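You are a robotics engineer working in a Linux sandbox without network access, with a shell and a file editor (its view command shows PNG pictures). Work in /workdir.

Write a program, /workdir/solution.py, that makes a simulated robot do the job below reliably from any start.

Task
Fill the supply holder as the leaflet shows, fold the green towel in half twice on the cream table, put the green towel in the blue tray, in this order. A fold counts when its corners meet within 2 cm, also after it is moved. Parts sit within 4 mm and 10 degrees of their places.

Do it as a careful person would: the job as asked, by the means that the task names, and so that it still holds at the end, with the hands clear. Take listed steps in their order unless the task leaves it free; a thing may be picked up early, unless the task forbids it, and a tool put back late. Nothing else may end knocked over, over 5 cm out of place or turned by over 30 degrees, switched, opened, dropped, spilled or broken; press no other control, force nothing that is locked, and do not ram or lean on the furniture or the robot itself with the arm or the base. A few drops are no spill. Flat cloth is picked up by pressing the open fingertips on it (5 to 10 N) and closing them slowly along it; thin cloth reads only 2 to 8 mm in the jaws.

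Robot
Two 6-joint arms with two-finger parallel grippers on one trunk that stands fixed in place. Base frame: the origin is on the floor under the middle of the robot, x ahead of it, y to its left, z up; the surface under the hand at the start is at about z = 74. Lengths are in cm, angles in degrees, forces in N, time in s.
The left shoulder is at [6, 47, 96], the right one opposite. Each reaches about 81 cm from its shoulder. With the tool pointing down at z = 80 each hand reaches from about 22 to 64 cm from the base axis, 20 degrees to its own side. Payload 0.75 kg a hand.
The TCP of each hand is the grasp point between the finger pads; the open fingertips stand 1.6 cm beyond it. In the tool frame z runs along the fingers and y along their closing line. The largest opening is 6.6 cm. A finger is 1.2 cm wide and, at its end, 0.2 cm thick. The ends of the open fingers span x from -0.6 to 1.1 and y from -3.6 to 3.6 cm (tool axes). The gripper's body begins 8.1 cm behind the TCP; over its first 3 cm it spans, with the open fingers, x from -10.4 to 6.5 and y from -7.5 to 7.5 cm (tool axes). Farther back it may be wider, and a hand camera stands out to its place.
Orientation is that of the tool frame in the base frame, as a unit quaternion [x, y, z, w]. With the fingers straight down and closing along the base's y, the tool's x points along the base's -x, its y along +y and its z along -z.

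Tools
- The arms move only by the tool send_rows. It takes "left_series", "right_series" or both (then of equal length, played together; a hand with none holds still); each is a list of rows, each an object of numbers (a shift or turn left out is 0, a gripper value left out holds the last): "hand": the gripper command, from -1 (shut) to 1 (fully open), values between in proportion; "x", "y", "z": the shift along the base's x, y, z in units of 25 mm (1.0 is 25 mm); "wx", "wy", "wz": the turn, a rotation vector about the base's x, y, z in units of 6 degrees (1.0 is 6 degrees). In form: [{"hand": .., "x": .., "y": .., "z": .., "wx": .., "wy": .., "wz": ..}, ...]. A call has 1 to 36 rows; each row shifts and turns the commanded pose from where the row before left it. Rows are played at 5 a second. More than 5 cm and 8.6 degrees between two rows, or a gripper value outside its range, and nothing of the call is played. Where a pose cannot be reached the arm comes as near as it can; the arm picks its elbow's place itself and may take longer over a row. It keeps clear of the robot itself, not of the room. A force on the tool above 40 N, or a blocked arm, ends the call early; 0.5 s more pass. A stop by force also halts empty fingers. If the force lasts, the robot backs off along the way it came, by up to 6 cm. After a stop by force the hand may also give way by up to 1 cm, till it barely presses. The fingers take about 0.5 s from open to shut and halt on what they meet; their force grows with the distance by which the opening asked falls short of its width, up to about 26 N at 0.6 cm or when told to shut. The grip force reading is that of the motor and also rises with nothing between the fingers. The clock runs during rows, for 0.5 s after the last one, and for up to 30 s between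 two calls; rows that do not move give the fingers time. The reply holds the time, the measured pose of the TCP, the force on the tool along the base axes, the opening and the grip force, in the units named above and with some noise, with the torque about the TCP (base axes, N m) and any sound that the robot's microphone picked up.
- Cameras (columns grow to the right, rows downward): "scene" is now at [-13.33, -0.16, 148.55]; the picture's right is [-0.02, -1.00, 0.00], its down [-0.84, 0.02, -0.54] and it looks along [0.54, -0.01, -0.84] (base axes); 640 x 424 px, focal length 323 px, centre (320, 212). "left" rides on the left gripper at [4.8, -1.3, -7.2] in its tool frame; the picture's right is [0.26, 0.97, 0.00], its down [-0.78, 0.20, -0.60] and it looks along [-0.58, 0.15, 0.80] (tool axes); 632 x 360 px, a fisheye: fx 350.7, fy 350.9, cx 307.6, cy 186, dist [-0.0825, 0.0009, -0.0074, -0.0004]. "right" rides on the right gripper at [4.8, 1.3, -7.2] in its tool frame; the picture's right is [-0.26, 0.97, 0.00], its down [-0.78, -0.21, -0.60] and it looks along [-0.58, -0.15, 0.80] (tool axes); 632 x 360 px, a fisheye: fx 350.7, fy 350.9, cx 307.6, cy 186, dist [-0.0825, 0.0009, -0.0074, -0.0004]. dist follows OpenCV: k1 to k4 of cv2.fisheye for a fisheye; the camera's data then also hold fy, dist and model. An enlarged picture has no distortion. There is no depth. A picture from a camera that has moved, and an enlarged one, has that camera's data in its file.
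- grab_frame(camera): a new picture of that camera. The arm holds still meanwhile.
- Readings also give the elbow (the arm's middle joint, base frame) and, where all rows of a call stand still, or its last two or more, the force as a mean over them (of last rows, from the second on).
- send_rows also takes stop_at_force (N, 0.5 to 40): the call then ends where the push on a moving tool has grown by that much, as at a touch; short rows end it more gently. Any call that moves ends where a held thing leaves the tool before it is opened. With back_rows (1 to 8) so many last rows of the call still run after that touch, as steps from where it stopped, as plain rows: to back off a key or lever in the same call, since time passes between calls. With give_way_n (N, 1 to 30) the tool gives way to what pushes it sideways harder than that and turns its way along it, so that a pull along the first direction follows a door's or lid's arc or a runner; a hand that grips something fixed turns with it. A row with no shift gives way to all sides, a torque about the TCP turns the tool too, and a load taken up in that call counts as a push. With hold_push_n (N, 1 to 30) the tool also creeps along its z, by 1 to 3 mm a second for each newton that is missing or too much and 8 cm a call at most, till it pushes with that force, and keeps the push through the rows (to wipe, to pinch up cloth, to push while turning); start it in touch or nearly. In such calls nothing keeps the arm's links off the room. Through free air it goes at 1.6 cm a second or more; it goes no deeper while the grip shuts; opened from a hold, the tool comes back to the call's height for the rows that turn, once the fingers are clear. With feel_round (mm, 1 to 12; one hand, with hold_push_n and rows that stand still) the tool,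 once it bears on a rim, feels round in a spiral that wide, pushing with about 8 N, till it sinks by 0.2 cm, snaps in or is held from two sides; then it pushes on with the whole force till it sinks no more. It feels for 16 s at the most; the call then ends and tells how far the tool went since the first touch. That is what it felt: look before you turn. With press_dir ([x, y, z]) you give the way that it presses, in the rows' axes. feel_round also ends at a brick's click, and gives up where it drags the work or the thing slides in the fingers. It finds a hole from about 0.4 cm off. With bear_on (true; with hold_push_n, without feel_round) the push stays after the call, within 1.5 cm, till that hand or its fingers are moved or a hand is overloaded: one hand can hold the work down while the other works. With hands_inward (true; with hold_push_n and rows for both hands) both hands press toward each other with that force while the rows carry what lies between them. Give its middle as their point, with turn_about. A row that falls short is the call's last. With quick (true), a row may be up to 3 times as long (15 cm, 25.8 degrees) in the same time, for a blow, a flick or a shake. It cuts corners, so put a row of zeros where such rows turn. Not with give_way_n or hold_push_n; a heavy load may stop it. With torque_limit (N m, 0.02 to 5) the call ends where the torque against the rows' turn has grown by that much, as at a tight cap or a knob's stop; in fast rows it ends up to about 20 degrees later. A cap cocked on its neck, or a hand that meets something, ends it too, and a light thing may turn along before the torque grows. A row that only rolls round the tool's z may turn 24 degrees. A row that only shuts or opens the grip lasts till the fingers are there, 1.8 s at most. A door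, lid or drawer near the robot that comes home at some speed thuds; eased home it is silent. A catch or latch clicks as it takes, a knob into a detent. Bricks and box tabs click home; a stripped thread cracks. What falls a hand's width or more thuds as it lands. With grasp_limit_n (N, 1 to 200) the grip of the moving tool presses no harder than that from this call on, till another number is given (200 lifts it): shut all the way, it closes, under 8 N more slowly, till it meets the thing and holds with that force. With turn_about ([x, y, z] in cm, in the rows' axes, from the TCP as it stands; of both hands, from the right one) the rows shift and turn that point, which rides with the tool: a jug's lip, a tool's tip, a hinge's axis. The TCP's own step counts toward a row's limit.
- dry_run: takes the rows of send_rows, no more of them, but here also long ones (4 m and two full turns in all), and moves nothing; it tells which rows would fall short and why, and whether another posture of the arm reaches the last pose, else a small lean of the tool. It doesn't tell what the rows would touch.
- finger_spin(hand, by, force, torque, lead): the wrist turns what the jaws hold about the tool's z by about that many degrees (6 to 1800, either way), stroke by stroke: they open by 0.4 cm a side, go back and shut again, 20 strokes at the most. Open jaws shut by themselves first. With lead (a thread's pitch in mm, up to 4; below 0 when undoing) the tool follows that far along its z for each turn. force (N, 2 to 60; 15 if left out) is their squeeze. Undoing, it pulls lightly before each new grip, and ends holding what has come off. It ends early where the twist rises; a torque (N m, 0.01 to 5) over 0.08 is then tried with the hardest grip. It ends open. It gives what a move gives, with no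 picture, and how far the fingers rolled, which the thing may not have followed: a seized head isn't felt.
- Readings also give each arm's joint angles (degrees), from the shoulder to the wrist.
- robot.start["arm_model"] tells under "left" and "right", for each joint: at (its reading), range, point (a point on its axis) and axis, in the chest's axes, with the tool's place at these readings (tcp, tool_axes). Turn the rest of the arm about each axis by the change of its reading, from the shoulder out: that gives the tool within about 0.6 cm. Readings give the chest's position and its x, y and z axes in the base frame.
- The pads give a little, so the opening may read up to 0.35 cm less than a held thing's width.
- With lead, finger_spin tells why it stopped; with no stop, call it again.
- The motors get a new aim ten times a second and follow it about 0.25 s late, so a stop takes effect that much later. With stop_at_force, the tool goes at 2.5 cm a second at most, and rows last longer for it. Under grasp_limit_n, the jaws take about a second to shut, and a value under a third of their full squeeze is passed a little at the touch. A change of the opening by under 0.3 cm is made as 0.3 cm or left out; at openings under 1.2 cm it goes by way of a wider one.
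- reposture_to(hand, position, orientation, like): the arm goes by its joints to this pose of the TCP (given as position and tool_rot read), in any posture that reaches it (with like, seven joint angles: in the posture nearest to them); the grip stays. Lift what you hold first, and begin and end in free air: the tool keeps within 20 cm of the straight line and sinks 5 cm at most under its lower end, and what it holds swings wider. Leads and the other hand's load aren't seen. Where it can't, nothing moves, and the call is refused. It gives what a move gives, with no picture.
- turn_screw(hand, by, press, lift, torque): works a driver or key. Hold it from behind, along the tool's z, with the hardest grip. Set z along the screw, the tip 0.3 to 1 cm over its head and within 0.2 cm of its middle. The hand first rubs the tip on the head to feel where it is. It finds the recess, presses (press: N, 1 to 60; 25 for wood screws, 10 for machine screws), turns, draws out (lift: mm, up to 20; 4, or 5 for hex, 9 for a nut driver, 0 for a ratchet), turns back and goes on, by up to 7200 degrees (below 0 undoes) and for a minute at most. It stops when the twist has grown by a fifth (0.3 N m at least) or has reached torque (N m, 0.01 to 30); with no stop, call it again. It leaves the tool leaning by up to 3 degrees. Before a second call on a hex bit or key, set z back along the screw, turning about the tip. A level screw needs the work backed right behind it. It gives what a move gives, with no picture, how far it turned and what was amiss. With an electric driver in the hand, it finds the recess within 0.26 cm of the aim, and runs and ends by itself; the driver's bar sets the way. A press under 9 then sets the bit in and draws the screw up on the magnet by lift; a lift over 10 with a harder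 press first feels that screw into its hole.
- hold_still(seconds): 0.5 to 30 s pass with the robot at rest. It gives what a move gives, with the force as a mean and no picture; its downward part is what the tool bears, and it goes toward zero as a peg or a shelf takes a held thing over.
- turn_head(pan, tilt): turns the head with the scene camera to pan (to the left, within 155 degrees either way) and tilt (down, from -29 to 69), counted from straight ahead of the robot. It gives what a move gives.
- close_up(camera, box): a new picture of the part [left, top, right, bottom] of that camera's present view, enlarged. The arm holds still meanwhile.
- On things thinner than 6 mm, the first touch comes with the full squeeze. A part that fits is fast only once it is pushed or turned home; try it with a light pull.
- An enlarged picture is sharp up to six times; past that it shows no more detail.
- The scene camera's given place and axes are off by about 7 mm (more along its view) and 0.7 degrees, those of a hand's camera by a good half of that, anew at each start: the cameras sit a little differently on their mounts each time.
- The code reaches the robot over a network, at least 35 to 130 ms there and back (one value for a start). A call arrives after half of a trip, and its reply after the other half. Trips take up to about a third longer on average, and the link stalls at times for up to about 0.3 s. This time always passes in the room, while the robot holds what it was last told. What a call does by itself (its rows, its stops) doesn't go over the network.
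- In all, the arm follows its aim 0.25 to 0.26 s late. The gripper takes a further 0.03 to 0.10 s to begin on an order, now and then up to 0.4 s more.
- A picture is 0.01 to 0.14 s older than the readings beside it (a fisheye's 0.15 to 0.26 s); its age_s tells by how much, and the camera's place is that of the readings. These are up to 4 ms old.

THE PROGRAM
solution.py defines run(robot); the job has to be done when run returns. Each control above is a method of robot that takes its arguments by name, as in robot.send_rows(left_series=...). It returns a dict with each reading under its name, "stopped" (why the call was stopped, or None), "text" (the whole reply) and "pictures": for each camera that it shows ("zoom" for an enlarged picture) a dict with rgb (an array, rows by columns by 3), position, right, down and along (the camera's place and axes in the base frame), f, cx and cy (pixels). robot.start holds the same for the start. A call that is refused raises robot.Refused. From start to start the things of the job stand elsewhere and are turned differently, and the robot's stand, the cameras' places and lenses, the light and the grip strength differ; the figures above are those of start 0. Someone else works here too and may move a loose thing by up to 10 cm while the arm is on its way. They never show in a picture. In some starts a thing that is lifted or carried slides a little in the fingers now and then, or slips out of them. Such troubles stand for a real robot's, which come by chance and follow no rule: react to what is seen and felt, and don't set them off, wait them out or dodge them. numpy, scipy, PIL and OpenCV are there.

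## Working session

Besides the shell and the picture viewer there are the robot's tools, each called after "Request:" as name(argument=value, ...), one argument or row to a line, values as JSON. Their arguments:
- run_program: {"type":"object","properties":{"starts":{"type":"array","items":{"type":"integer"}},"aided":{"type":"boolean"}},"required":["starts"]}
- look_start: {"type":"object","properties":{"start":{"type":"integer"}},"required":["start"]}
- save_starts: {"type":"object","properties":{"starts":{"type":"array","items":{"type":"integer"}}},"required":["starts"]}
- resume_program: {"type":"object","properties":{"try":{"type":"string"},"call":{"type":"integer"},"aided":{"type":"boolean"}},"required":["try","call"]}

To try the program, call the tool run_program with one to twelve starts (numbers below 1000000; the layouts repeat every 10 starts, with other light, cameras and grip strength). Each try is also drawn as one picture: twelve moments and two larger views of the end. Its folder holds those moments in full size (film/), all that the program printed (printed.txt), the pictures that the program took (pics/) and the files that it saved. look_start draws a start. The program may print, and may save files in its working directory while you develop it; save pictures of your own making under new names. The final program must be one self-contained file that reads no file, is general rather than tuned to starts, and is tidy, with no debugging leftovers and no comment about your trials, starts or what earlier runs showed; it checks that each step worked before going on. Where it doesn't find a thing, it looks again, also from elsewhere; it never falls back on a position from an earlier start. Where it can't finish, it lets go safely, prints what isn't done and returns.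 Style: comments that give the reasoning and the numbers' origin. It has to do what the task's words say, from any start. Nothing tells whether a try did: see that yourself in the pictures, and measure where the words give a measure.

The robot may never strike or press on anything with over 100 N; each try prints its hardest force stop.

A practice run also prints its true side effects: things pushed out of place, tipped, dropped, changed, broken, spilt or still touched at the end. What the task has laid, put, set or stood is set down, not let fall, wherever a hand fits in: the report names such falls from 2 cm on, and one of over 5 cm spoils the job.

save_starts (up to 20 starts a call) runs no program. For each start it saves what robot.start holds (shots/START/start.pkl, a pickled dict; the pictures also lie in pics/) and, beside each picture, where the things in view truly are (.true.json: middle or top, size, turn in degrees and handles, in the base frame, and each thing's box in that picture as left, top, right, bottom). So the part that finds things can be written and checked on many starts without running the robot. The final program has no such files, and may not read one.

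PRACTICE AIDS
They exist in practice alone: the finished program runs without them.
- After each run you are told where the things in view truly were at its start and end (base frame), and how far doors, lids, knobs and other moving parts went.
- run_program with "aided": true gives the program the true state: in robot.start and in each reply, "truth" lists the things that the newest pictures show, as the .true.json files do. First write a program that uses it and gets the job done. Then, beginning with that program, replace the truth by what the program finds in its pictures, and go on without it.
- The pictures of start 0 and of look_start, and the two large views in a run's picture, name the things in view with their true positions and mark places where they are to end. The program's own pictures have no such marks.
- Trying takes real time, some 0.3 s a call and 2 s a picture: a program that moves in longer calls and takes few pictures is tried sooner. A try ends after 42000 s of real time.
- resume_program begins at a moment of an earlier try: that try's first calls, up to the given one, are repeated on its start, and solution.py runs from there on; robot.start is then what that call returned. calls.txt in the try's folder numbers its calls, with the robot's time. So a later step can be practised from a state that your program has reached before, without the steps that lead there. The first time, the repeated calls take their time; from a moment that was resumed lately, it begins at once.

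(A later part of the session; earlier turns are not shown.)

```bash
cd /workdir; cat src/20_robot.py src/90_main.py
```

```text
# ---------------------------------------------------------------- arms

def finger_rings(opening):
    """Cross-sections of both fingers from tip to root, in tool axes, four corners each (measured in side views)."""
    sections = [(1.7, -0.5, 0.75, 0.0, 0.25), (0.85, -0.75, 0.95, 0.0, 0.5), (0.0, -1.0, 1.1, 0.0, 0.8),
                (-1.0, -1.35, 1.3, 0.05, 1.2), (-2.0, -1.7, 1.5, 0.1, 1.6), (-3.0, -2.15, 1.8, 0.15, 2.0),
                (-4.0, -2.6, 2.1, 0.2, 2.3), (-5.5, -3.1, 2.8, 0.3, 2.7)]   # z, x from, x to, inner and outer face
    return np.array([[[[x, side * (opening / 2 + y), z] for x in (x0, x1) for y in (inner, outer)]
                      for z, x0, x1, inner, outer in sections] for side in (-1, 1)])


def hand_points(opening):
    """Points on the outside of the hand, in tool axes: fingers, their rail, and the cameras on both sides."""
    rings = finger_rings(opening)
    boxes = [([-2, -7.6, -9.8], [2, 7.6, -7.3]), ([2, -2.3, -9.4], [6.4, 2.3, -7.0]),
             ([-12, -2.3, -13.8], [-7, 2.3, -9.4])]
    solid = [np.stack(np.meshgrid(*(np.linspace(a, b, int((b - a) / 1.5) + 2) for a, b in zip(*box))), -1)
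             for box in boxes]
    return np.vstack([p.reshape(-1, 3) for p in [rings, (rings[:, :, 1] + rings[:, :, 3]) / 2] + solid])


def tool(yaw=0.0, lean=0.0):
    """Tool axes: fingers down, the hand leaning towards the robot by lean, all turned about the vertical by yaw."""
    return rot([0, 0, yaw]) @ rot([0, -lean, 0]) @ DOWN


def tips(xy, height, axes):
    """The pose that has the middle of the fingertips this high over the table."""
    return at(xy, TABLE + height) - TIP * axes[:, 2], axes


class Arm:
    """One arm: its kinematics and what has been learned of the error of its readings.

    'True' poses are in the frame of the scene camera, in which everything is located.
    """

    JOINTS = [0, 1, 3, 4, 5, 6]    # the third of the seven listed joints is locked
    REACH = 59.3                   # shoulder to wrist: 60.6 when stretched, less a margin
    WRIST = 20.0                   # wrist to TCP (arm model)
    # Degrees that each joint's command has to go back before friction lets the joint follow. Measured by
    # reversing them, and taken a little low so as not to overshoot; the shoulder's holds at 50 cm of reach.
    PLAY = np.array([0.35, 1.3, 0.9, 0.2, 0.1, 0.0])

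    def __init__(self, rig, side):
        self.rig, self.side = rig, side
        self.sign = 1 if side == "left" else -1
        self.model = rig.state["arm_model"][side]
        self.chest = np.array(rig.state["chest position"], float)
        self.shoulder = self.chest + self.model["point"][1]
        self.ready = [32, self.sign * 38, 98], DOWN   # on the robot's side of the things, and over them
        self.sightings = []        # (read TCP, Jacobian, error as turn and shift)
        self.mount = None          # true less given place of the hand camera, tool axes
        self.lead = np.zeros(6)    # where each joint's command stands in its play, from -1 to 1

    def reading(self, name):
        return self.rig.state[f"{self.side}_{name}"]

    @property
    def width(self):
        return self.reading("grip_width")

    def read_pose(self):
        return np.array(self.reading("position"), float), Rotation.from_quat(self.reading("tool_rot")).as_matrix()

    def _kinematics(self, angles):
        """TCP, tool axes, and the Jacobian (turn, shift) per degree of each joint."""
        m, turn, shift, axes, points = self.model, np.eye(3), self.chest, [], []
        for j in self.JOINTS:
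            axis, point = np.array(m["axis"][j]), np.array(m["point"][j])
            axes.append(turn @ axis)
            points.append(turn @ point + shift)
            step = rot(axis * (angles[j] - m["at"][j]))
            shift, turn = shift + turn @ (point - step @ point), turn @ step
        tcp, axes = turn @ m["tcp"] + shift, np.array(axes)
        jacobian = np.hstack([axes, np.radians(np.cross(axes, tcp - np.array(points)))]).T
        return tcp, turn @ np.array(m["tool_axes"]).T, jacobian

    def _jacobian_at(self, pos, axes):
        angles = np.array(self.reading("joint angles"), float)
        for _ in range(25):
            tcp, tool, jacobian = self._kinematics(angles)
            miss = np.r_[rotvec(axes @ tool.T), pos - tcp]
            if norm(miss) < 0.3:
                break
            step = np.linalg.solve(jacobian.T @ jacobian + 1e-3 * np.eye(6), jacobian.T @ miss)
            angles[self.JOINTS] += step / max(1, np.abs(step).max() / 20)
        return jacobian

    @staticmethod
    def _covariance(a, b):
        """Prior of the error at two poses: offsets of the joints (the wrist's are the large ones),
        the scene camera's own error, and a part that changes over a hand's length or two."""
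        joints = np.diag(np.square([1.0, 1.0, 1.0, 4.0, 2.0, 3.0]))
        common = np.diag(np.square([0.5] * 3 + [1.0] * 3))
        local = np.diag(np.square([0.5] * 3 + [0.35] * 3)) * np.exp(-0.5 * (norm(a[0] - b[0]) / 15) ** 2)
        return a[1] @ joints @ b[1].T + common + local

    def learn(self, pos, axes):
        """Note that the tool is truly at this pose now."""
        read_pos, read_axes = self.read_pose()
        error = np.r_[rotvec(axes @ read_axes.T), pos - read_pos]
        self.sightings = [s for s in self.sightings if norm(s[0] - read_pos) > 2.5]
        self.sightings.append((read_pos, self._jacobian_at(read_pos, read_axes), error))
        play = np.diag(np.square(([0.35] * 3 + [0.15] * 3) * len(self.sightings)))
        gram = np.block([[self._covariance(a, b) for b in self.sightings] for a in self.sightings])
        self.weights = np.linalg.solve(gram + play, np.concatenate([s[2] for s in self.sightings]))

    def error(self, pos, axes):
        """Expected error (turn, shift) of the readings at a pose: a Gaussian process over the sightings."""
        if not self.sightings:
            return np.zeros(6)
        here = (pos, self._jacobian_at(pos, axes))
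        return np.hstack([self._covariance(here, s) for s in self.sightings]) @ self.weights

    def pose(self):
        """Best estimate of the true pose."""
        pos, axes = self.read_pose()
        error = self.error(pos, axes)
        return pos + error[3:], rot(error[:3]) @ axes

    def fingertips(self):
        """Best estimate of the point between the fingertips."""
        pos, axes = self.pose()
        return pos + TIP * axes[:, 2]

    def to_reading(self, pos, axes):
        """What the arm will read when it is truly at this pose."""
        error = np.zeros(6)
        for _ in range(2):
            error = self.error(pos - error[3:], rot(-error[:3]) @ axes)
        return pos - error[3:], rot(-error[:3]) @ axes

    def reaches(self, pos, axes):
        pos, axes = self.to_reading(np.asarray(pos, float), axes)
        return norm(pos - self.WRIST * axes[:, 2] - self.shoulder) < self.REACH

    def lean_for(self, xy, height, axes):
        """How far the hand has to lean back towards the robot for its fingertips to reach this place."""
        leans = (lean for lean in range(0, 30, 2) if self.reaches(*tips(xy, height, rot([0, -lean, 0]) @ axes)))
        return next(leans, 30)

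    def reachable(self, xy, height, axes):
        """The fingertips' pose, with as much of that lean as the reach asks."""
        return tips(xy, height, rot([0, -self.lean_for(xy, height, axes), 0]) @ axes)

    def look(self):
        """A hand picture, its camera placed by the best estimate; view.tcp and view.tool are the pose with it."""
        self.rig.call("hold_still", seconds=0.5)  # the picture is up to 0.26 s old: let the arm settle
        return self.view(self.rig.call("grab_frame", camera=self.side)["pictures"][self.side])

    def view(self, picture):
        view, (read_pos, read_axes) = View(picture), self.read_pose()
        if self.mount is not None:
            view.pos = view.pos + read_axes @ self.mount
        view = view.moved(self.error(read_pos, read_axes), read_pos)
        view.tcp, view.tool = self.pose()
        return view

    def correct(self, change):
        """Learn from a picture whose camera had to be moved by change (about the TCP) to fit."""
        pos, axes = self.pose()
        self.learn(pos + change[3:], rot(change[:3]) @ axes)

    def go(self, *poses, **options):
        return self.rig.move({self: poses}, **options)

    def can_go(self, *poses):
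        """Whether the robot itself expects to get through these poses."""
        reply = self.rig.robot.dry_run(**{f"{self.side}_series": [row(leg) for leg in self.legs(poses)]})
        return not reply.get(f"{self.side} hand would fall short")

    def legs(self, poses):
        """The (turn, shift) from each of these true poses to the next, beginning where the tool is."""
        read = [self.read_pose()] + [self.to_reading(np.asarray(p, float), r) for p, r in poses]
        return [np.r_[rotvec(b[1] @ a[1].T), b[0] - a[0]] for a, b in zip(read, read[1:])]

    def rows(self, steps):
        """Rows for these steps (turn, shift), with the play added for each joint that reverses."""
        angles, rows = np.array(self.reading("joint angles"), float), []
        for step in steps:
            tcp, _, jacobian = self._kinematics(angles)
            turns = np.linalg.solve(jacobian.T @ jacobian + 1e-5 * np.eye(6), jacobian.T @ step).clip(-20, 20)
            angles[self.JOINTS] += turns
            cross = np.clip(self.lead + np.clip(turns / 0.08, -1, 1), -1, 1) - self.lead
            self.lead += cross
            play = self.PLAY * [1, norm((tcp - self.shoulder)[:2]) / 50, 1, 1, 1, 1]
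            rows.append(row(step + jacobian @ (cross * play / 2)))
        return rows

    def nudge(self, point, shift, down=0.0):
        """Shift a point of the tool (tool axes) sideways by a few millimetres while the tool sinks by down.

        The shift is left to the wrist, whose play is the smallest: half a centimetre tilts the tool by under
        two degrees, and shoulder and elbow need not reverse. A small roll to and fro keeps the wrist from sticking.
        """
        axes = self.pose()[1]
        wrist = self._kinematics(np.array(self.reading("joint angles"), float))[2][:, 3:5]
        moves = wrist[3:] + np.radians(np.cross(wrist[:3].T, axes @ point)).T
        step = wrist @ np.linalg.lstsq(moves[:2], shift[:2], rcond=0.1)[0].clip(-3, 3) - np.r_[0, 0, 0, UP * down]
        roll = np.r_[2 * self.read_pose()[1][:, 2], 0, 0, 0]
        return self.send(self.rows([step / 2 + roll, step / 2 - roll]))["stopped"]

    def send(self, rows, **options):
        return self.rig.call("send_rows", **{f"{self.side}_series": rows}, **options)

    def grip(self, width, rows=3, **options):
        return self.send([{"hand": hand_value(width)}] + [{}] * (rows - 1), **options)


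def hand_value(width):
    """Gripper command for an opening in cm."""
    return float(np.clip(2 * width / FULL - 1, -1, 1))


def row(step):
    """A row of send_rows from a turn in degrees and a shift in cm."""
    return dict(zip(("wx", "wy", "wz", "x", "y", "z"), (np.asarray(step, float) / np.repeat([6, 2.5], 3)).tolist()))


SCENE_PIVOT = np.array([50.0, 0.0, TABLE])


class Rig:
    """The robot with its latest readings."""

    def __init__(self, robot):
        self.robot, self.state = robot, dict(robot.start)
        self.left, self.right = Arm(self, "left"), Arm(self, "right")
        self.frame = None                 # the scene camera's whole view, for aiming its enlargements
        self.scene_error = np.zeros(6)    # its true less its given place: turn about SCENE_PIVOT, shift

    def call(self, name, **arguments):
        reply = getattr(self.robot, name)(**arguments)
        self.state.update(reply)
        return reply

    def play(self, paths, speed, opening):
        """Send the rows that lead through these poses. Returns why the robot stopped, or None."""
        steps = {arm: [] for arm in paths}
        for legs in zip(*(arm.legs(poses) for arm, poses in paths.items())):
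            # Five rows a second; 3.4 cm and 6 degrees a row leave room for the play under the rows' limit.
            count = int(np.ceil(max(max(norm(leg[3:]) * 5 / min(speed, 17), norm(leg[:3]) / 6, 2) for leg in legs)))
            for arm, leg in zip(paths, legs):
                steps[arm] += [leg / count] * count
        series = {arm: arm.rows(steps[arm]) for arm in paths}
        for rows in series.values():
            if opening is not None:
                rows[0]["hand"] = hand_value(opening)
        for first in range(0, len(next(iter(series.values()))), 36):
            part = slice(first, first + 36)
            ends = {arm: arm.read_pose()[0] + np.sum(steps[arm][part], axis=0)[3:] for arm in paths}
            stopped = self.call("send_rows", **{f"{arm.side}_series": series[arm][part] for arm in paths})["stopped"]
            if stopped or any(norm(arm.read_pose()[0] - ends[arm]) > 4 for arm in paths):
                break
        return stopped

    def move(self, paths, speed=15.0, opening=None, cloth=False):
        """Lead one or both tools through lists of true poses, at speed cm/s. Tells whether they got there.

        A pose that is out of reach ends the robot's call, so the move goes on from there to the next one. Cloth
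        that settles flatter in the fingers also ends it, as if it had left them: then the move is just resumed.
        """
        for _ in range(5):
            routes = {arm: np.array([arm.pose()[0]] + [pos for pos, _ in poses]) for arm, poses in paths.items()}
            stopped = self.play(paths, speed, opening)
            gaps = [norm(route - arm.pose()[0]) for arm, route in routes.items()]
            if not stopped and max(gap[-1] for gap in gaps) < 2.5:
                return True
            log('  SHORT',[(a.side,a.pose()[0],r[1:].ravel()) for a,r in routes.items()],stopped and stopped[:70],self.state['text'][:200]) #DEV
            if stopped and not (cloth and "left the tool" in stopped):
                break
            if not stopped and len(gaps[0]) == 2:   # it is the last pose that is out of reach
                break
            detours = sum(gap[:-1] + gap[1:] - norm(np.diff(route, axis=0))
                          for gap, route in zip(gaps, routes.values()))
            leg = min(np.argmin(detours) + (not stopped), len(detours) - 1)
            paths = {arm: poses[leg:] for arm, poses in paths.items()}
        return False

    def park(self):
        """Both hands up and to the sides, where they hide nothing from the scene camera."""
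        self.move({arm: [([25, arm.sign * 50, 108], DOWN)] for arm in (self.left, self.right)}, speed=20)

    def withdraw(self):
        """Let go of anything in the fingers, go straight up out of the way of things, and park."""
        arms = (self.left, self.right)
        for arm in arms:
            arm.grip(arm.width + 1.5)   # no wider, as other things may stand close by
        self.move({arm: [(at(pos, max(pos[2], TABLE + 14)), axes)] for arm in arms for pos, axes in [arm.pose()]}, 12)
        self.park()

    def aim_head(self, pan, tilt):
        self.call("turn_head", pan=pan, tilt=tilt)
        self.call("hold_still", seconds=0.5)
        self.frame = View(self.call("grab_frame", camera="scene")["pictures"]["scene"])

    def zoom(self, points, margin=4):
        """An enlarged scene picture that shows these points."""
        frame = self.frame.moved(self.scene_error, SCENE_PIVOT)
        uv = frame.project(np.asarray(points, float).reshape(-1, 3))
        low = np.clip(uv.min(0) - margin, 0, frame.size - 20)
        high = np.clip(uv.max(0) + margin, low + 19, frame.size - 1)
        reply = self.call("close_up", camera="scene", box=[int(v) for v in np.r_[low, high]])
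        return View(reply["pictures"]["zoom"]).moved(self.scene_error, SCENE_PIVOT)


def persist(rig, step, *arguments, tries=3, regroup=None):
    """Do a step, starting it afresh with empty, parked hands (and after regroup) at each setback."""
    for _ in range(tries):
        try:
            return step(*arguments)
        except Setback as setback:
            reason = str(setback)
            print(f"Setback: {reason}.")
            log('SETBACK',reason) #DEV
            rig.withdraw()
            if regroup:
                regroup()
    raise Trouble(reason)

# ---------------------------------------------------------------- the job

def survey(rig):
    """Clear the view, correct the scene camera, and find what stays put: holder, leaflet and table edge."""
    rig.park()
    rig.aim_head(*HEAD_VIEWS[0])
    overview = rig.zoom(OVERVIEW)
    holder, tray = look_for(rig, find_holder, "the holder", overview), look_for(rig, find_tray, "the tray", overview)
    holder = level_scene(rig, holder, tray, overview.pos)[0]
    overview = overview.moved(rig.scene_error, SCENE_PIVOT)
    seats, leaflet = look_for(rig, find_leaflet, "the leaflet", overview)
    table_edge = look_for(rig, find_table_edge, "the table's edge", overview)
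    return Filler(rig, holder, leaflet, seats, table_edge), Folder(rig, table_edge, tray)


def run(robot):
    rig = Rig(robot)
    to_do = ["fill the holder", "fold the towel once", "fold it again", "put it in the tray"]
    try:
        filler, folder = survey(rig)
        persist(rig, filler.calibrate)
        if not SKIP_FILL: #DEV
            filler.fill()
        to_do.pop(0)
        persist(rig, folder.first_fold)
        to_do.pop(0)
        folder.smooth_crease()
        persist(rig, folder.second_fold)
        to_do.pop(0)
        folder.transfer()
        folder.check_stowed()
        print("All done.")
    except (Trouble, robot.Refused) as trouble:
        log('TROUBLE',trouble) #DEV
        rig.withdraw()
        print(f"Stopped: {trouble}. Not done: {'; '.join(to_do)}.")
```

```bash
cd /workdir; cat dev/exp62.py; echo ------; cat dev/exp63.py; echo ------; cat dev/exp64.py; echo -----; cat dev/devlib.py; echo ----; cat dev/t13.py
```

```text
_run=run
def record(*a,**k): pass
def run(robot):
    log('VAR',P)
    cloth_only(); return _run(robot)
------
_run=run
def record(*a,**k): pass
PATS={'len':((1.3,1.3),(0,1),6.4),'len4':((1.3,1.3),(0,1),4.0),'acr':((1.3,1.5),(1,0),5.6),'diag':((1.0,1.2),(.7,.7),6.0),'mid':((6.9,1.3),(0,1),6.4),'tip':((0.6,0.7),(0,1),0.0)}
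def pat2(f,name,floor,frame):
    """frame: ahead, left of the pack; the corner is taken from the truth"""
    rig,arm=f.rig,f.rig.right
    ahead,left=frame; c=corners(rig)[2]
    (a,b),(da,db),w=PATS[name]
    d=unit(da*ahead-db*left); p=at(c+a*ahead-b*left+d*w/2,TABLE)
    yaw=(heading(d)-90+P['ybase'])%180-P['ybase']
    axes=arm.reachable(p,1,tool(yaw))[1]
    arm.go(tips(p,floor+8,axes),speed=17,opening=w); arm.go(tips(p,floor+3.2,axes),speed=8); arm.go(tips(p,floor+1.3,axes),speed=5)
    f.press([arm],hold_push_n=8,bear_on=True)
    if w: f.press([arm],hold_push_n=8,bear_on=True,give_way_n=3)
    snap(rig,'on_'+name,p,10)
    arm.go(tips(p,floor+8,axes),speed=12)
    snap(rig,'PAT_'+name,p,10)
_lu=Folder.line_up
def line_up(self):
    pack=self.find(TOWEL_SIZE/2,'folded twice'); P['ybase']=80
    self.rig.right.go(self.rig.right.ready,speed=17)
    for n in P['seq']: pat2(self,n,0,pack.axes.T[:2])
    self.rig.right.go((ASIDE,DOWN),speed=17)
    _lu(self)
Folder.line_up=line_up
def draw_in(self, tray):
    guide, arm = self.arms
    axes, along, end = tray.axes @ DOWN, tray.axes[:, 0], self.ends(tray)[1]
    log('  end',-end)
    spot = tray.on_floor(max(end - 4.3, 6.5))
    arm.go(tips(spot + 4 * along, 12, axes), speed=17, opening=FULL)
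    self.set_on(spot, axes, -2.5 * along)
    point, slanted = guide.fingertips(), guide.pose()[1]
    guide.go(tips(point + LEFT, 5, slanted), tips(point + 10 * LEFT, 14, slanted), guide.ready, speed=17)
    wall=tray.world([-13,0,0]); D=26.5-end+0.6; done=0
    snap(self.rig,'unclamped',wall,11)
    for d in (4,2,2,2):
        if done+d>D-1: break
        self.press([arm],[row(np.r_[0,0,0,0.5*along])]*int(d*2)+[{}],hold_push_n=8,bear_on=True); done+=d
        snap(self.rig,f'dr{done}',wall,11)
    self.slide((D-done-0.6)*along)
    snap(self.rig,'drawn',tray.pos,15)
    P['ybase']=100
    arm.go(tips(tray.pos,12,axes),speed=17)
    pat2(self,P['tray'],0.4,(tray.axes[:,1],-along))
    arm.go((ASIDE,axes),speed=17)
Folder.draw_in=draw_in
def square_up(self):
    for _ in range(4):
        tray = self.see_tray()
        box = tray.world(block([-13, -10, 0], [13, 10, 3.5])); scene(self.rig,'gap',self.rig.zoom(box)); SCN[-1].update(tray=(tray.pos,tray.axes),ttray=truth(self.rig,'blue tray')); _pickle.dump(SCN,open('scn.pkl','wb'))
        (gap, end), along = self.ends(tray), tray.axes[:, 0]
        log('  ENDS',gap,end,13-trel(self.rig)[1])
        self.set_on(tray.on_floor(max(end - 6, 6.5)), tray.axes @ DOWN)
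        if end > TOWEL_SIZE[1] / 2 + 1.3:
            self.slide((Tray.WALL - gap - P['over']) * along)
            snap(self.rig,'squared',tray.pos,15); log('  GAP',13-trel(self.rig)[1])
            return
        self.slide((24.5 - end) * along)
Folder.square_up=square_up
def run(robot):
    import itertools
    P.update(draw(robot,seq=list(itertools.permutations(PATS,4)),tray=['len','acr','diag'],over=[-0.5]))
    log('VAR',P)
    cloth_only(); return _run(robot)
------
_run=run
def record(*a,**k): pass
def draw_in(self, tray):
    guide, arm = self.arms
    axes, along, end = tray.axes @ DOWN, tray.axes[:, 0], self.ends(tray)[1]
    log('  end',-end)
    spot = tray.on_floor(max(end - 4.3, 6.5))
    arm.go(tips(spot + 4 * along, 12, axes), speed=17, opening=FULL)
    self.set_on(spot, axes, -2.5 * along)
    point, slanted = guide.fingertips(), guide.pose()[1]
    wall=tray.world([-13,0,0]); D=26.5-end+0.6
    def pull(d,step=0.55):
        n=int(np.ceil(d/step)); self.press([arm],[row(np.r_[0,0,0,d/n*along])]*n+[{}],hold_push_n=8,bear_on=True)
    if P['mode']=='fast':
        guide.go(tips(point + LEFT, 5, slanted), tips(point + 10 * LEFT, 14, slanted), guide.ready, speed=17)
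        t=self.rig.state['t']; p0=tipof(arm); pull(D,4.0); log('  fast',self.rig.state['t']-t,tipof(arm)-p0,D,self.rig.state['stopped'])
        tcp, axes = arm.pose(); arm.go((tcp + 8 * UP, axes), (ASIDE, axes), speed=17)
    else:
        guide.go(tips(point + LEFT, 5, slanted), tips(point+LEFT, 7.5, slanted), speed=12)
        d1=17.5-end; pull(d1); snap(self.rig,'dr1',wall,11)
        fence=point+(P['gin']-(point-wall)@along)*along
        guide.go(tips(fence,7.5,slanted),tips(fence,P['gz'],slanted),speed=8)
        log('  fence',tray.local(tipof(guide)),guide.reading('force'),self.rig.state['stopped'])
        snap(self.rig,'dr2',wall,11)
        pull(2.5); snap(self.rig,'dr3',wall,11)
        pull(1.5); snap(self.rig,'dr4',wall,11)
        self.slide((D-d1-4-0.6)*along)
        guide.go(tips(fence,7.5,slanted), tips(point + 10 * LEFT, 14, slanted), guide.ready, speed=17)
    snap(self.rig,'drawn',tray.pos,15)
Folder.draw_in=draw_in
def square_up(self):
    for _ in range(4):
        tray = self.see_tray()
        (gap, end), along = self.ends(tray), tray.axes[:, 0]
        log('  ENDS',gap,end,13-trel(self.rig)[1])
        self.set_on(tray.on_floor(max(end - 6, 6.5)), tray.axes @ DOWN)
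        if end > TOWEL_SIZE[1] / 2 + 1.3:
            self.slide((20.5-end) * along)
            snap(self.rig,'squared',tray.pos,15); log('  GAP',13-trel(self.rig)[1])
            return
        self.slide((24.5 - end) * along)
Folder.square_up=square_up
def run(robot):
    P.update(draw(robot,mode=['fast','guard','guard'],gin=[3.0],gz=[2.5,3.2]))
    log('VAR',P)
    cloth_only(); return _run(robot)
-----

# ---- dev helpers
import pickle as _pickle
LOG=open('log.txt','w')
np.set_printoptions(precision=2,suppress=True,linewidth=200)
import time as _time
_T0=_time.time()
def log(*a): print(f'[{_time.time()-_T0:.0f}]',*a,file=LOG,flush=True)
def truth(rig,name):
    for t in rig.state.get('truth',[]):
        if t['name']==name: return t
def st(arm):
    p,R=arm.pose()
    return f"{arm.side} t={arm.rig.state['t']} p={p} w={rotvec(R@DOWN.T)} F={arm.reading('force')} width={arm.width} gf={arm.reading('gripper_force')}"
def fold_err(rig):
    t=truth(rig,'green towel');c=np.array(t['own_corners']);return f"L {c[3]-c[0]} R {c[2]-c[1]} open {t['lies_open']} top {t['top_z']}"
def tipof(a):
    p,R=a.pose(); return p+TIP*R[:,2]
_K=[0]
def keep(view,things,others=(),mask=None):
    im=view.rgb.copy()
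    if mask is not None: im[mask>0]=im[mask>0]//2+np.uint8([40,0,0])
    for t in things:
        for a in seen_edges(view,t,others,mask)[1]: cv2.circle(im,(int(a[0]*16),int(a[1]*16)),11,(0,255,255),-1,cv2.LINE_AA,4)
    _K[0]+=1; cv2.imwrite(f'k{_K[0]:03d}.jpg',im[:,:,::-1])
def tpart(rig,name):
    t=next((t for t in rig.state.get('truth',[]) if all(w in t['name'] for w in name.split())),None)
    return t and (t['centre'],t['tilt'])
def tfoot(rig,part):
    t=next((t for t in rig.state.get('truth',[]) if all(w in t['name'] for w in part.name.split())),None)
    return t and (np.array(t['centre'])-[0,0,part.height/2+74.8],t['tilt'])

def cs(rig,shot=None):
    if shot is not None: rig.zoom(shot+block([-17,-22,0],[17,22,5]))
    t=truth(rig,'green towel')
    if not t: return 'no truth'
    c=np.array(t['own_corners']);return f"{(c[0]).round(1).tolist()}+{(c[1:]-c[0]).round(1).tolist()} max {norm(c[:,None]-c[None]).max():.1f} top {t['top_z']}"
def keept(t):
    im=t.plan.draw(t.view,t.view.rgb)[90:-90,90:-90].copy()
    for a in t.plan.index(t.outline[::3])-90: im[int(np.clip(a[1],0,im.shape[0]-1)),int(np.clip(a[0],0,im.shape[1]-1))]=(255,0,0)
    _K[0]+=1; cv2.imwrite(f'k{_K[0]:03d}.jpg',np.rot90(im.transpose(1,0,2),2)[:,:,::-1])

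def snap(rig,name,p,r=12):
    v=rig.zoom(p+block([-r,-r,0],[r,r,3])); _K[0]+=1; cv2.imwrite(f'k{_K[0]:03d}.jpg',v.rgb[:,:,::-1]); log('SNAP',name,_K[0],cs(rig),round(rig.right.width,2),tipof(rig.right))
def savecal(rig,**k):
    _pickle.dump(dict(k,arms=[{n:getattr(a,n,None) for n in ('sightings','weights','mount','model')} for a in (rig.left,rig.right)],err=rig.scene_error,frame={n:(v if n!='rgb' else None) for n,v in rig.frame.__dict__.items()}),open('cal.pkl','wb'))
def loadcal(robot):
    import base64
    c=_pickle.loads(base64.b64decode(CAL)); st0=dict(robot.start); st0['arm_model']={s:d['model'] for s,d in zip(('left','right'),c['arms'])}
    class R: start=st0
    rig=Rig(R); rig.robot=robot
    for a,d in zip((rig.left,rig.right),c['arms']): a.__dict__.update(d)
    rig.scene_error=c['err']; rig.frame=View.__new__(View); rig.frame.__dict__.update(c['frame'])
    return rig,c
def corners(rig):
    t=truth(rig,'green towel'); return np.array(t['own_corners']) if t else np.zeros((4,3))
SKIP_FILL=False
def shot(arm,name):
    v=arm.view(arm.rig.call("grab_frame",camera=arm.side)["pictures"][arm.side]); _K[0]+=1
    im=v.rgb[:,:,::-1].copy(); cv2.putText(im,f'{name} {arm.width:.2f}',(200,20),0,.6,(255,0,255),2); cv2.imwrite(f'k{_K[0]:03d}.jpg',im); log('SHOT',name,_K[0],arm.width,tipof(arm),cs(arm.rig))
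def saveview(a,name):
    v=a.view(a.rig.call('grab_frame',camera=a.side)['pictures'][a.side]); _pickle.dump({k:x for k,x in v.__dict__.items() if k!='maps'},open(f'{name}_{a.side}.pkl','wb'))
def draw(robot,**k):
    rng=np.random.default_rng(int(abs(robot.start['left_position'][0]*1e4+robot.start['pictures']['scene']['rgb'].sum())))
    return {n:v[rng.integers(len(v))] for n,v in k.items()}
def pat(rig,spots,z=1.0):
    arm=rig.right; pack=look_for(rig,find_towel,'towel'); c=pack.corners
    for a,b in spots:
        p=c[1]+a*AHEAD+b*unit(c[0]-c[1]); R=tool(90)
        arm.go(tips(p,9,R),tips(p,4,R),speed=17,opening=0.3); arm.go(tips(p,z,R),speed=5); log('  pat',tipof(arm),arm.reading('force')); arm.go(tips(p,7,R),speed=12)
    rig.park(); snap(rig,'PATTED',pack.middle)
def after(*a): pass
def cloth_only():
    global SKIP_FILL; SKIP_FILL=True
    def cal(s):
        first_sighting(s.arm,look_for(s.rig,find_towel,'towel')); s.rig.park()
    Filler.calibrate=cal
def rel(rig):
    t=truth(rig,'blue tray'); c=corners(rig)
    return (c[0]-t['centre'])[:2] if t else None

REC=[]
def record(arm,name,**k):
    v=arm.view(arm.rig.call("grab_frame",camera=arm.side)["pictures"][arm.side])
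    REC.append(dict(k,name=name,P=dict(P),width=arm.width,corners=corners(arm.rig),view={n:x for n,x in v.__dict__.items() if n!='maps'}))
    _pickle.dump(REC,open('rec.pkl','wb')); log('REC',name,len(REC)-1,arm.width,cs(arm.rig))
def before(self): pass

SCN=[]
def scene(rig,name,v):
    SCN.append(dict(name=name,corners=corners(rig),tip=tipof(rig.right),view={n:x for n,x in v.__dict__.items() if n!='maps'})); _pickle.dump(SCN,open('scn.pkl','wb'))

def trayat(rig):
    t=truth(rig,'blue tray'); return np.array(t['centre'][:2]) if t else np.zeros(2)
def trel(rig): return corners(rig)[0][:2]-trayat(rig)
P={}
def tpose(rig,part):
    t=next((t for t in rig.state.get('truth',[]) if all(w in t['name'] for w in part.name.split())),None)
    return t and {k:t[k] for k in t if k not in('name','size','box','handles')}
FV=[]
def saveview2(v,f,part):
    pk=lambda t:(type(t).__name__,getattr(t,'name',None),t.pos,t.axes)
    FV.append(dict(view={n:x for n,x in v.__dict__.items() if n!='maps'},width=f.arm.width,part=pk(part),others=[pk(t) for t in f.others(part)+[f.holder,f.leaflet]],truth=tpose(f.rig,part))); _pickle.dump(FV,open('fv.pkl','wb'))
----
import glob,re,sys,numpy as np
def C(l):
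    m=re.search(r'(\[[^\[\]]*\])\+(\[\[.*\]\]) max (\S+) top (\S+)',l); return (np.array(eval(m.group(2))),m.group(3),np.array(eval(m.group(1)))) if m else None
R=[]
for n in sys.argv[1:]:
  for d in sorted(glob.glob(f'runs/{n}_*')):
    L=open(d+'/log.txt').read().split('\n'); c=None
    for i,l in enumerate(L):
        if 'SNAP' in l and C(l): c=C(l)
        if 'ENDS' in l:
            gap,end,tg=[float(x) for x in l.split('ENDS')[1].split()]
            sl=[x for x in L[i:] if 'slid' in x][0]; G=[x for x in L[i:] if 'GAP' in x]
            sq=[C(x) for x in L[i:] if 'SNAP squared' in x]
            g2=tg-c[0][1][1]; after=float(G[0].split()[-1])-sq[0][0][1][1] if G else np.nan
            sh=float(re.findall(r'-?\d+\.\d*(?:e-?\d+)?',sl.split('slid')[1])[1])
            print(d[5:8],d[-3:],f'gap {gap:.1f} true {tg:.1f} err {gap-tg:4.1f} | end {end:.1f} C2gap {g2:.1f} end-C2gap {end-g2:.1f} | shift {sh:.1f} C2 moved {g2-after:.1f} diff {g2-after-sh:4.1f} C2gap after {after:.1f} z {sq[0][0][1][2]}')
            if g2<6.2 and tg>0.5: R.append((gap-tg,end-g2,g2-after-sh))
print(np.nanmean(R,0),np.nanstd(R,0))
```

```bash
cd /workdir; python3 dev/t13.py 112 113 109 108 2>&1 | tail -60; grep -n "class Tray" -A32 src/15_things.py
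```

```text
112 700 gap 4.6 true 3.6 err  1.0 | end 24.5 C2gap 4.7 end-C2gap 19.8 | shift 3.8 C2 moved 3.8 diff -0.0 C2gap after 0.9 z 0.3
112 701 gap 2.8 true 2.0 err  0.8 | end 22.8 C2gap 3.4 end-C2gap 19.4 | shift 2.0 C2 moved 1.8 diff -0.2 C2gap after 1.6 z 0.6
112 702 gap 4.3 true 3.0 err  1.3 | end 24.2 C2gap 11.2 end-C2gap 13.0 | shift 3.5 C2 moved 3.5 diff  0.0 C2gap after 7.7 z 0.8
112 703 gap 4.3 true 3.2 err  1.1 | end 24.3 C2gap 4.2 end-C2gap 20.1 | shift 3.5 C2 moved 3.8 diff  0.3 C2gap after 0.4 z 1.2
112 704 gap 2.8 true 2.1 err  0.7 | end 22.6 C2gap 3.9 end-C2gap 18.7 | shift 2.0 C2 moved 2.0 diff -0.0 C2gap after 1.9 z -0.1
112 705 gap 2.9 true 1.7 err  1.2 | end 23.2 C2gap 4.3 end-C2gap 18.9 | shift 2.1 C2 moved 2.0 diff -0.1 C2gap after 2.3 z 0.8
112 706 gap 2.5 true 1.5 err  1.0 | end 22.1 C2gap 2.8 end-C2gap 19.3 | shift 1.7 C2 moved 1.6 diff -0.1 C2gap after 1.2 z 1.0
112 707 gap 3.8 true 2.3 err  1.5 | end 22.9 C2gap 2.9 end-C2gap 20.0 | shift 3.0 C2 moved 3.0 diff -0.0 C2gap after -0.1 z 1.0
112 708 gap 4.1 true 2.9 err  1.2 | end 24.2 C2gap 4.4 end-C2gap 19.8 | shift 3.4 C2 moved 3.3 diff -0.0 C2gap after 1.1 z 1.0
112 709 gap 3.8 true 2.8 err  1.0 | end 24.1 C2gap 4.4 end-C2gap 19.7 | shift 3.0 C2 moved 2.8 diff -0.2 C2gap after 1.6 z 1.0
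112 712 gap 5.2 true 4.2 err  1.0 | end 25.3 C2gap 5.6 end-C2gap 19.7 | shift 4.4 C2 moved 4.5 diff  0.1 C2gap after 1.1 z 1.1
112 717 gap 3.9 true 2.4 err  1.5 | end 23.8 C2gap 3.8 end-C2gap 20.0 | shift 3.1 C2 moved 3.0 diff -0.1 C2gap after 0.8 z 1.2
113 720 gap 3.3 true 2.1 err  1.2 | end 23.1 C2gap 3.8 end-C2gap 19.3 | shift 2.6 C2 moved 2.3 diff -0.3 C2gap after 1.5 z 1.2
113 721 gap 3.5 true 2.6 err  0.9 | end 23.6 C2gap 4.0 end-C2gap 19.6 | shift 3.1 C2 moved 3.1 diff -0.0 C2gap after 0.9 z 1.2
113 722 gap 3.1 true 2.2 err  0.9 | end 23.0 C2gap 3.3 end-C2gap 19.7 | shift 2.5 C2 moved 2.6 diff  0.1 C2gap after 0.7 z 1.2
113 723 gap 4.6 true 3.7 err  0.9 | end 24.8 C2gap 5.0 end-C2gap 19.8 | shift 4.3 C2 moved 4.3 diff -0.0 C2gap after 0.7 z 0.9
113 724 gap 2.6 true 1.7 err  0.9 | end 22.0 C2gap 3.6 end-C2gap 18.4 | shift 1.5 C2 moved 1.3 diff -0.2 C2gap after 2.3 z 1.0
113 725 gap 5.1 true 4.0 err  1.1 | end 25.3 C2gap 5.6 end-C2gap 19.7 | shift 4.8 C2 moved 4.6 diff -0.1 C2gap after 1.0 z 1.1
113 726 gap 2.2 true 1.9 err  0.3 | end 23.2 C2gap 3.7 end-C2gap 19.5 | shift 2.7 C2 moved 2.4 diff -0.3 C2gap after 1.3 z 1.7
113 727 gap 3.3 true 2.4 err  0.9 | end 23.7 C2gap 3.8 end-C2gap 19.9 | shift 3.2 C2 moved 2.9 diff -0.3 C2gap after 0.9 z 1.5
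113 728 gap 3.7 true 2.5 err  1.2 | end 23.7 C2gap 4.0 end-C2gap 19.7 | shift 3.2 C2 moved 2.8 diff -0.4 C2gap after 1.2 z 1.8
113 729 gap 5.3 true 4.4 err  0.9 | end 25.6 C2gap 5.7 end-C2gap 19.9 | shift 5.2 C2 moved 4.8 diff -0.4 C2gap after 0.9 z 1.3
113 737 gap 4.1 true 3.2 err  0.9 | end 24.3 C2gap 5.2 end-C2gap 19.1 | shift 3.8 C2 moved 3.5 diff -0.3 C2gap after 1.7 z 1.4
109 615 gap 3.5 true 2.6 err  0.9 | end 23.4 C2gap 3.7 end-C2gap 19.7 | shift 2.8 C2 moved 2.4 diff -0.4 C2gap after 1.3 z 1.5
109 616 gap 2.7 true 2.1 err  0.6 | end 22.5 C2gap 3.3 end-C2gap 19.2 | shift 2.0 C2 moved 1.2 diff -0.8 C2gap after 2.1 z 1.1
109 618 gap 3.0 true 2.1 err  0.9 | end 23.2 C2gap 3.6 end-C2gap 19.6 | shift 3.0 C2 moved 2.1 diff -0.9 C2gap after 1.5 z 1.0
109 619 gap 4.9 true 4.1 err  0.8 | end 25.0 C2gap 5.6 end-C2gap 19.4 | shift 4.2 C2 moved 3.9 diff -0.3 C2gap after 1.7 z 1.6
109 620 gap 4.2 true 3.2 err  1.0 | end 24.2 C2gap 4.5 end-C2gap 19.7 | shift 4.2 C2 moved 3.7 diff -0.5 C2gap after 0.8 z 1.4
109 621 gap 2.9 true 1.8 err  1.1 | end 22.4 C2gap 3.0 end-C2gap 19.4 | shift 2.9 C2 moved 2.5 diff -0.4 C2gap after 0.5 z 1.2
109 622 gap 2.3 true 1.5 err  0.8 | end 22.4 C2gap 3.0 end-C2gap 19.4 | shift 2.3 C2 moved 1.5 diff -0.8 C2gap after 1.5 z 1.4
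109 623 gap 3.1 true 2.2 err  0.9 | end 23.0 C2gap 3.7 end-C2gap 19.3 | shift 2.4 C2 moved 1.7 diff -0.7 C2gap after 2.0 z 0.9
109 624 gap 3.7 true 2.4 err  1.3 | end 23.5 C2gap 3.9 end-C2gap 19.6 | shift 3.7 C2 moved 2.8 diff -0.9 C2gap after 1.1 z 1.3
109 627 gap 3.1 true 1.8 err  1.3 | end 22.8 C2gap 3.2 end-C2gap 19.6 | shift 2.4 C2 moved 2.2 diff -0.2 C2gap after 1.0 z 1.4
109 628 gap 1.1 true 0.3 err  0.8 | end 19.7 C2gap 0.8 end-C2gap 18.9 | shift 1.1 C2 moved 0.3 diff -0.8 C2gap after 0.5 z 0.0
109 637 gap 2.7 true 2.0 err  0.7 | end 23.2 C2gap 4.0 end-C2gap 19.2 | shift 2.7 C2 moved 2.2 diff -0.5 C2gap after 1.8 z 2.2
Traceback (most recent call last):
  File "/workdir/dev/t13.py", line 12, in <module>
    sl=[x for x in L[i:] if 'slid' in x][0]; G=[x for x in L[i:] if 'GAP' in x]
       ~~~~~~~~~~~~~~~~~~~~~~~~~~~~~~~~~^^^
IndexError: list index out of range
171:class Tray(Solid):
172-    """The blue tray, its origin in the middle of its foot and x along its length."""
173-
174-    HALF, HEIGHT, WALL, FLOOR = np.array([13.0, 10.0]), 3.5, 0.3, 0.4
175-
176-    def on_floor(self, x):
177-        """The point of the floor's middle line that is this far from the tray's first end."""
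178-        return self.world([x - self.HALF[0], 0, self.FLOOR])
179-
180-    def gap(self, points):
181-        hollow = box_gap(points, at(self.WALL - self.HALF, self.FLOOR), at(self.HALF - self.WALL, 99))
182-        return np.maximum(box_gap(points, at(-self.HALF, 0), at(self.HALF, self.HEIGHT)), -hollow)
183-
184-    def edges(self, eye):
185-        corners = self.HALF * [[1, 1], [1, -1], [-1, -1], [-1, 1], [1, 1]]
186-        return np.vstack([line(at(a, z), at(b, z), 0.5)
187-                          for a, b in zip(corners, corners[1:]) for z in (0, self.HEIGHT)])
188-
189-
190-# ---------------------------------------------------------------- seeing
191-
192-# Hue (degrees), saturation and brightness (table = 1) of each colour, once the picture is balanced on the table.
193-COLOURS = {"red": ((-25, 10), (0.42, 2), (0.2, 9)), "orange": ((15, 34), (0.6, 2), (0.3, 9)),
194-           "yellow": ((38, 68), (0.56, 2), (0.4, 9)), "green": ((100, 170), (0.3, 2), (0.12, 9)),
195-           "blue": ((198, 238), (0.33, 2), (0.15, 9)), "wood": ((17, 38), (0.4, 0.7), (0.25, 1.0)),
196-           "black": ((-99, 999), (-1, 0.5), (-1, 0.42)), "white": ((-99, 999), (-1, 0.19), (0.6, 9)),
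197-           "grey": ((-99, 999), (-1, 0.17), (0.35, 9)), "cream": ((28, 62), (0.15, 0.37), (0.55, 1.5)),
198-           "shaded white": ((-99, 999), (-1, 0.38), (0.36, 9)), "shaded black": ((-99, 999), (-1, 2), (-1, 0.2))}
199-CREAM, PAPER = np.array([1.0, 0.93, 0.75]), np.array([1.1, 1.05, 0.96])   # table and leaflet in the same light
200-
201-
202-def table_colour(view):
203-    """Exposure and colour cast differ between pictures; the bare table is the commonest bright, pale tint."""
```

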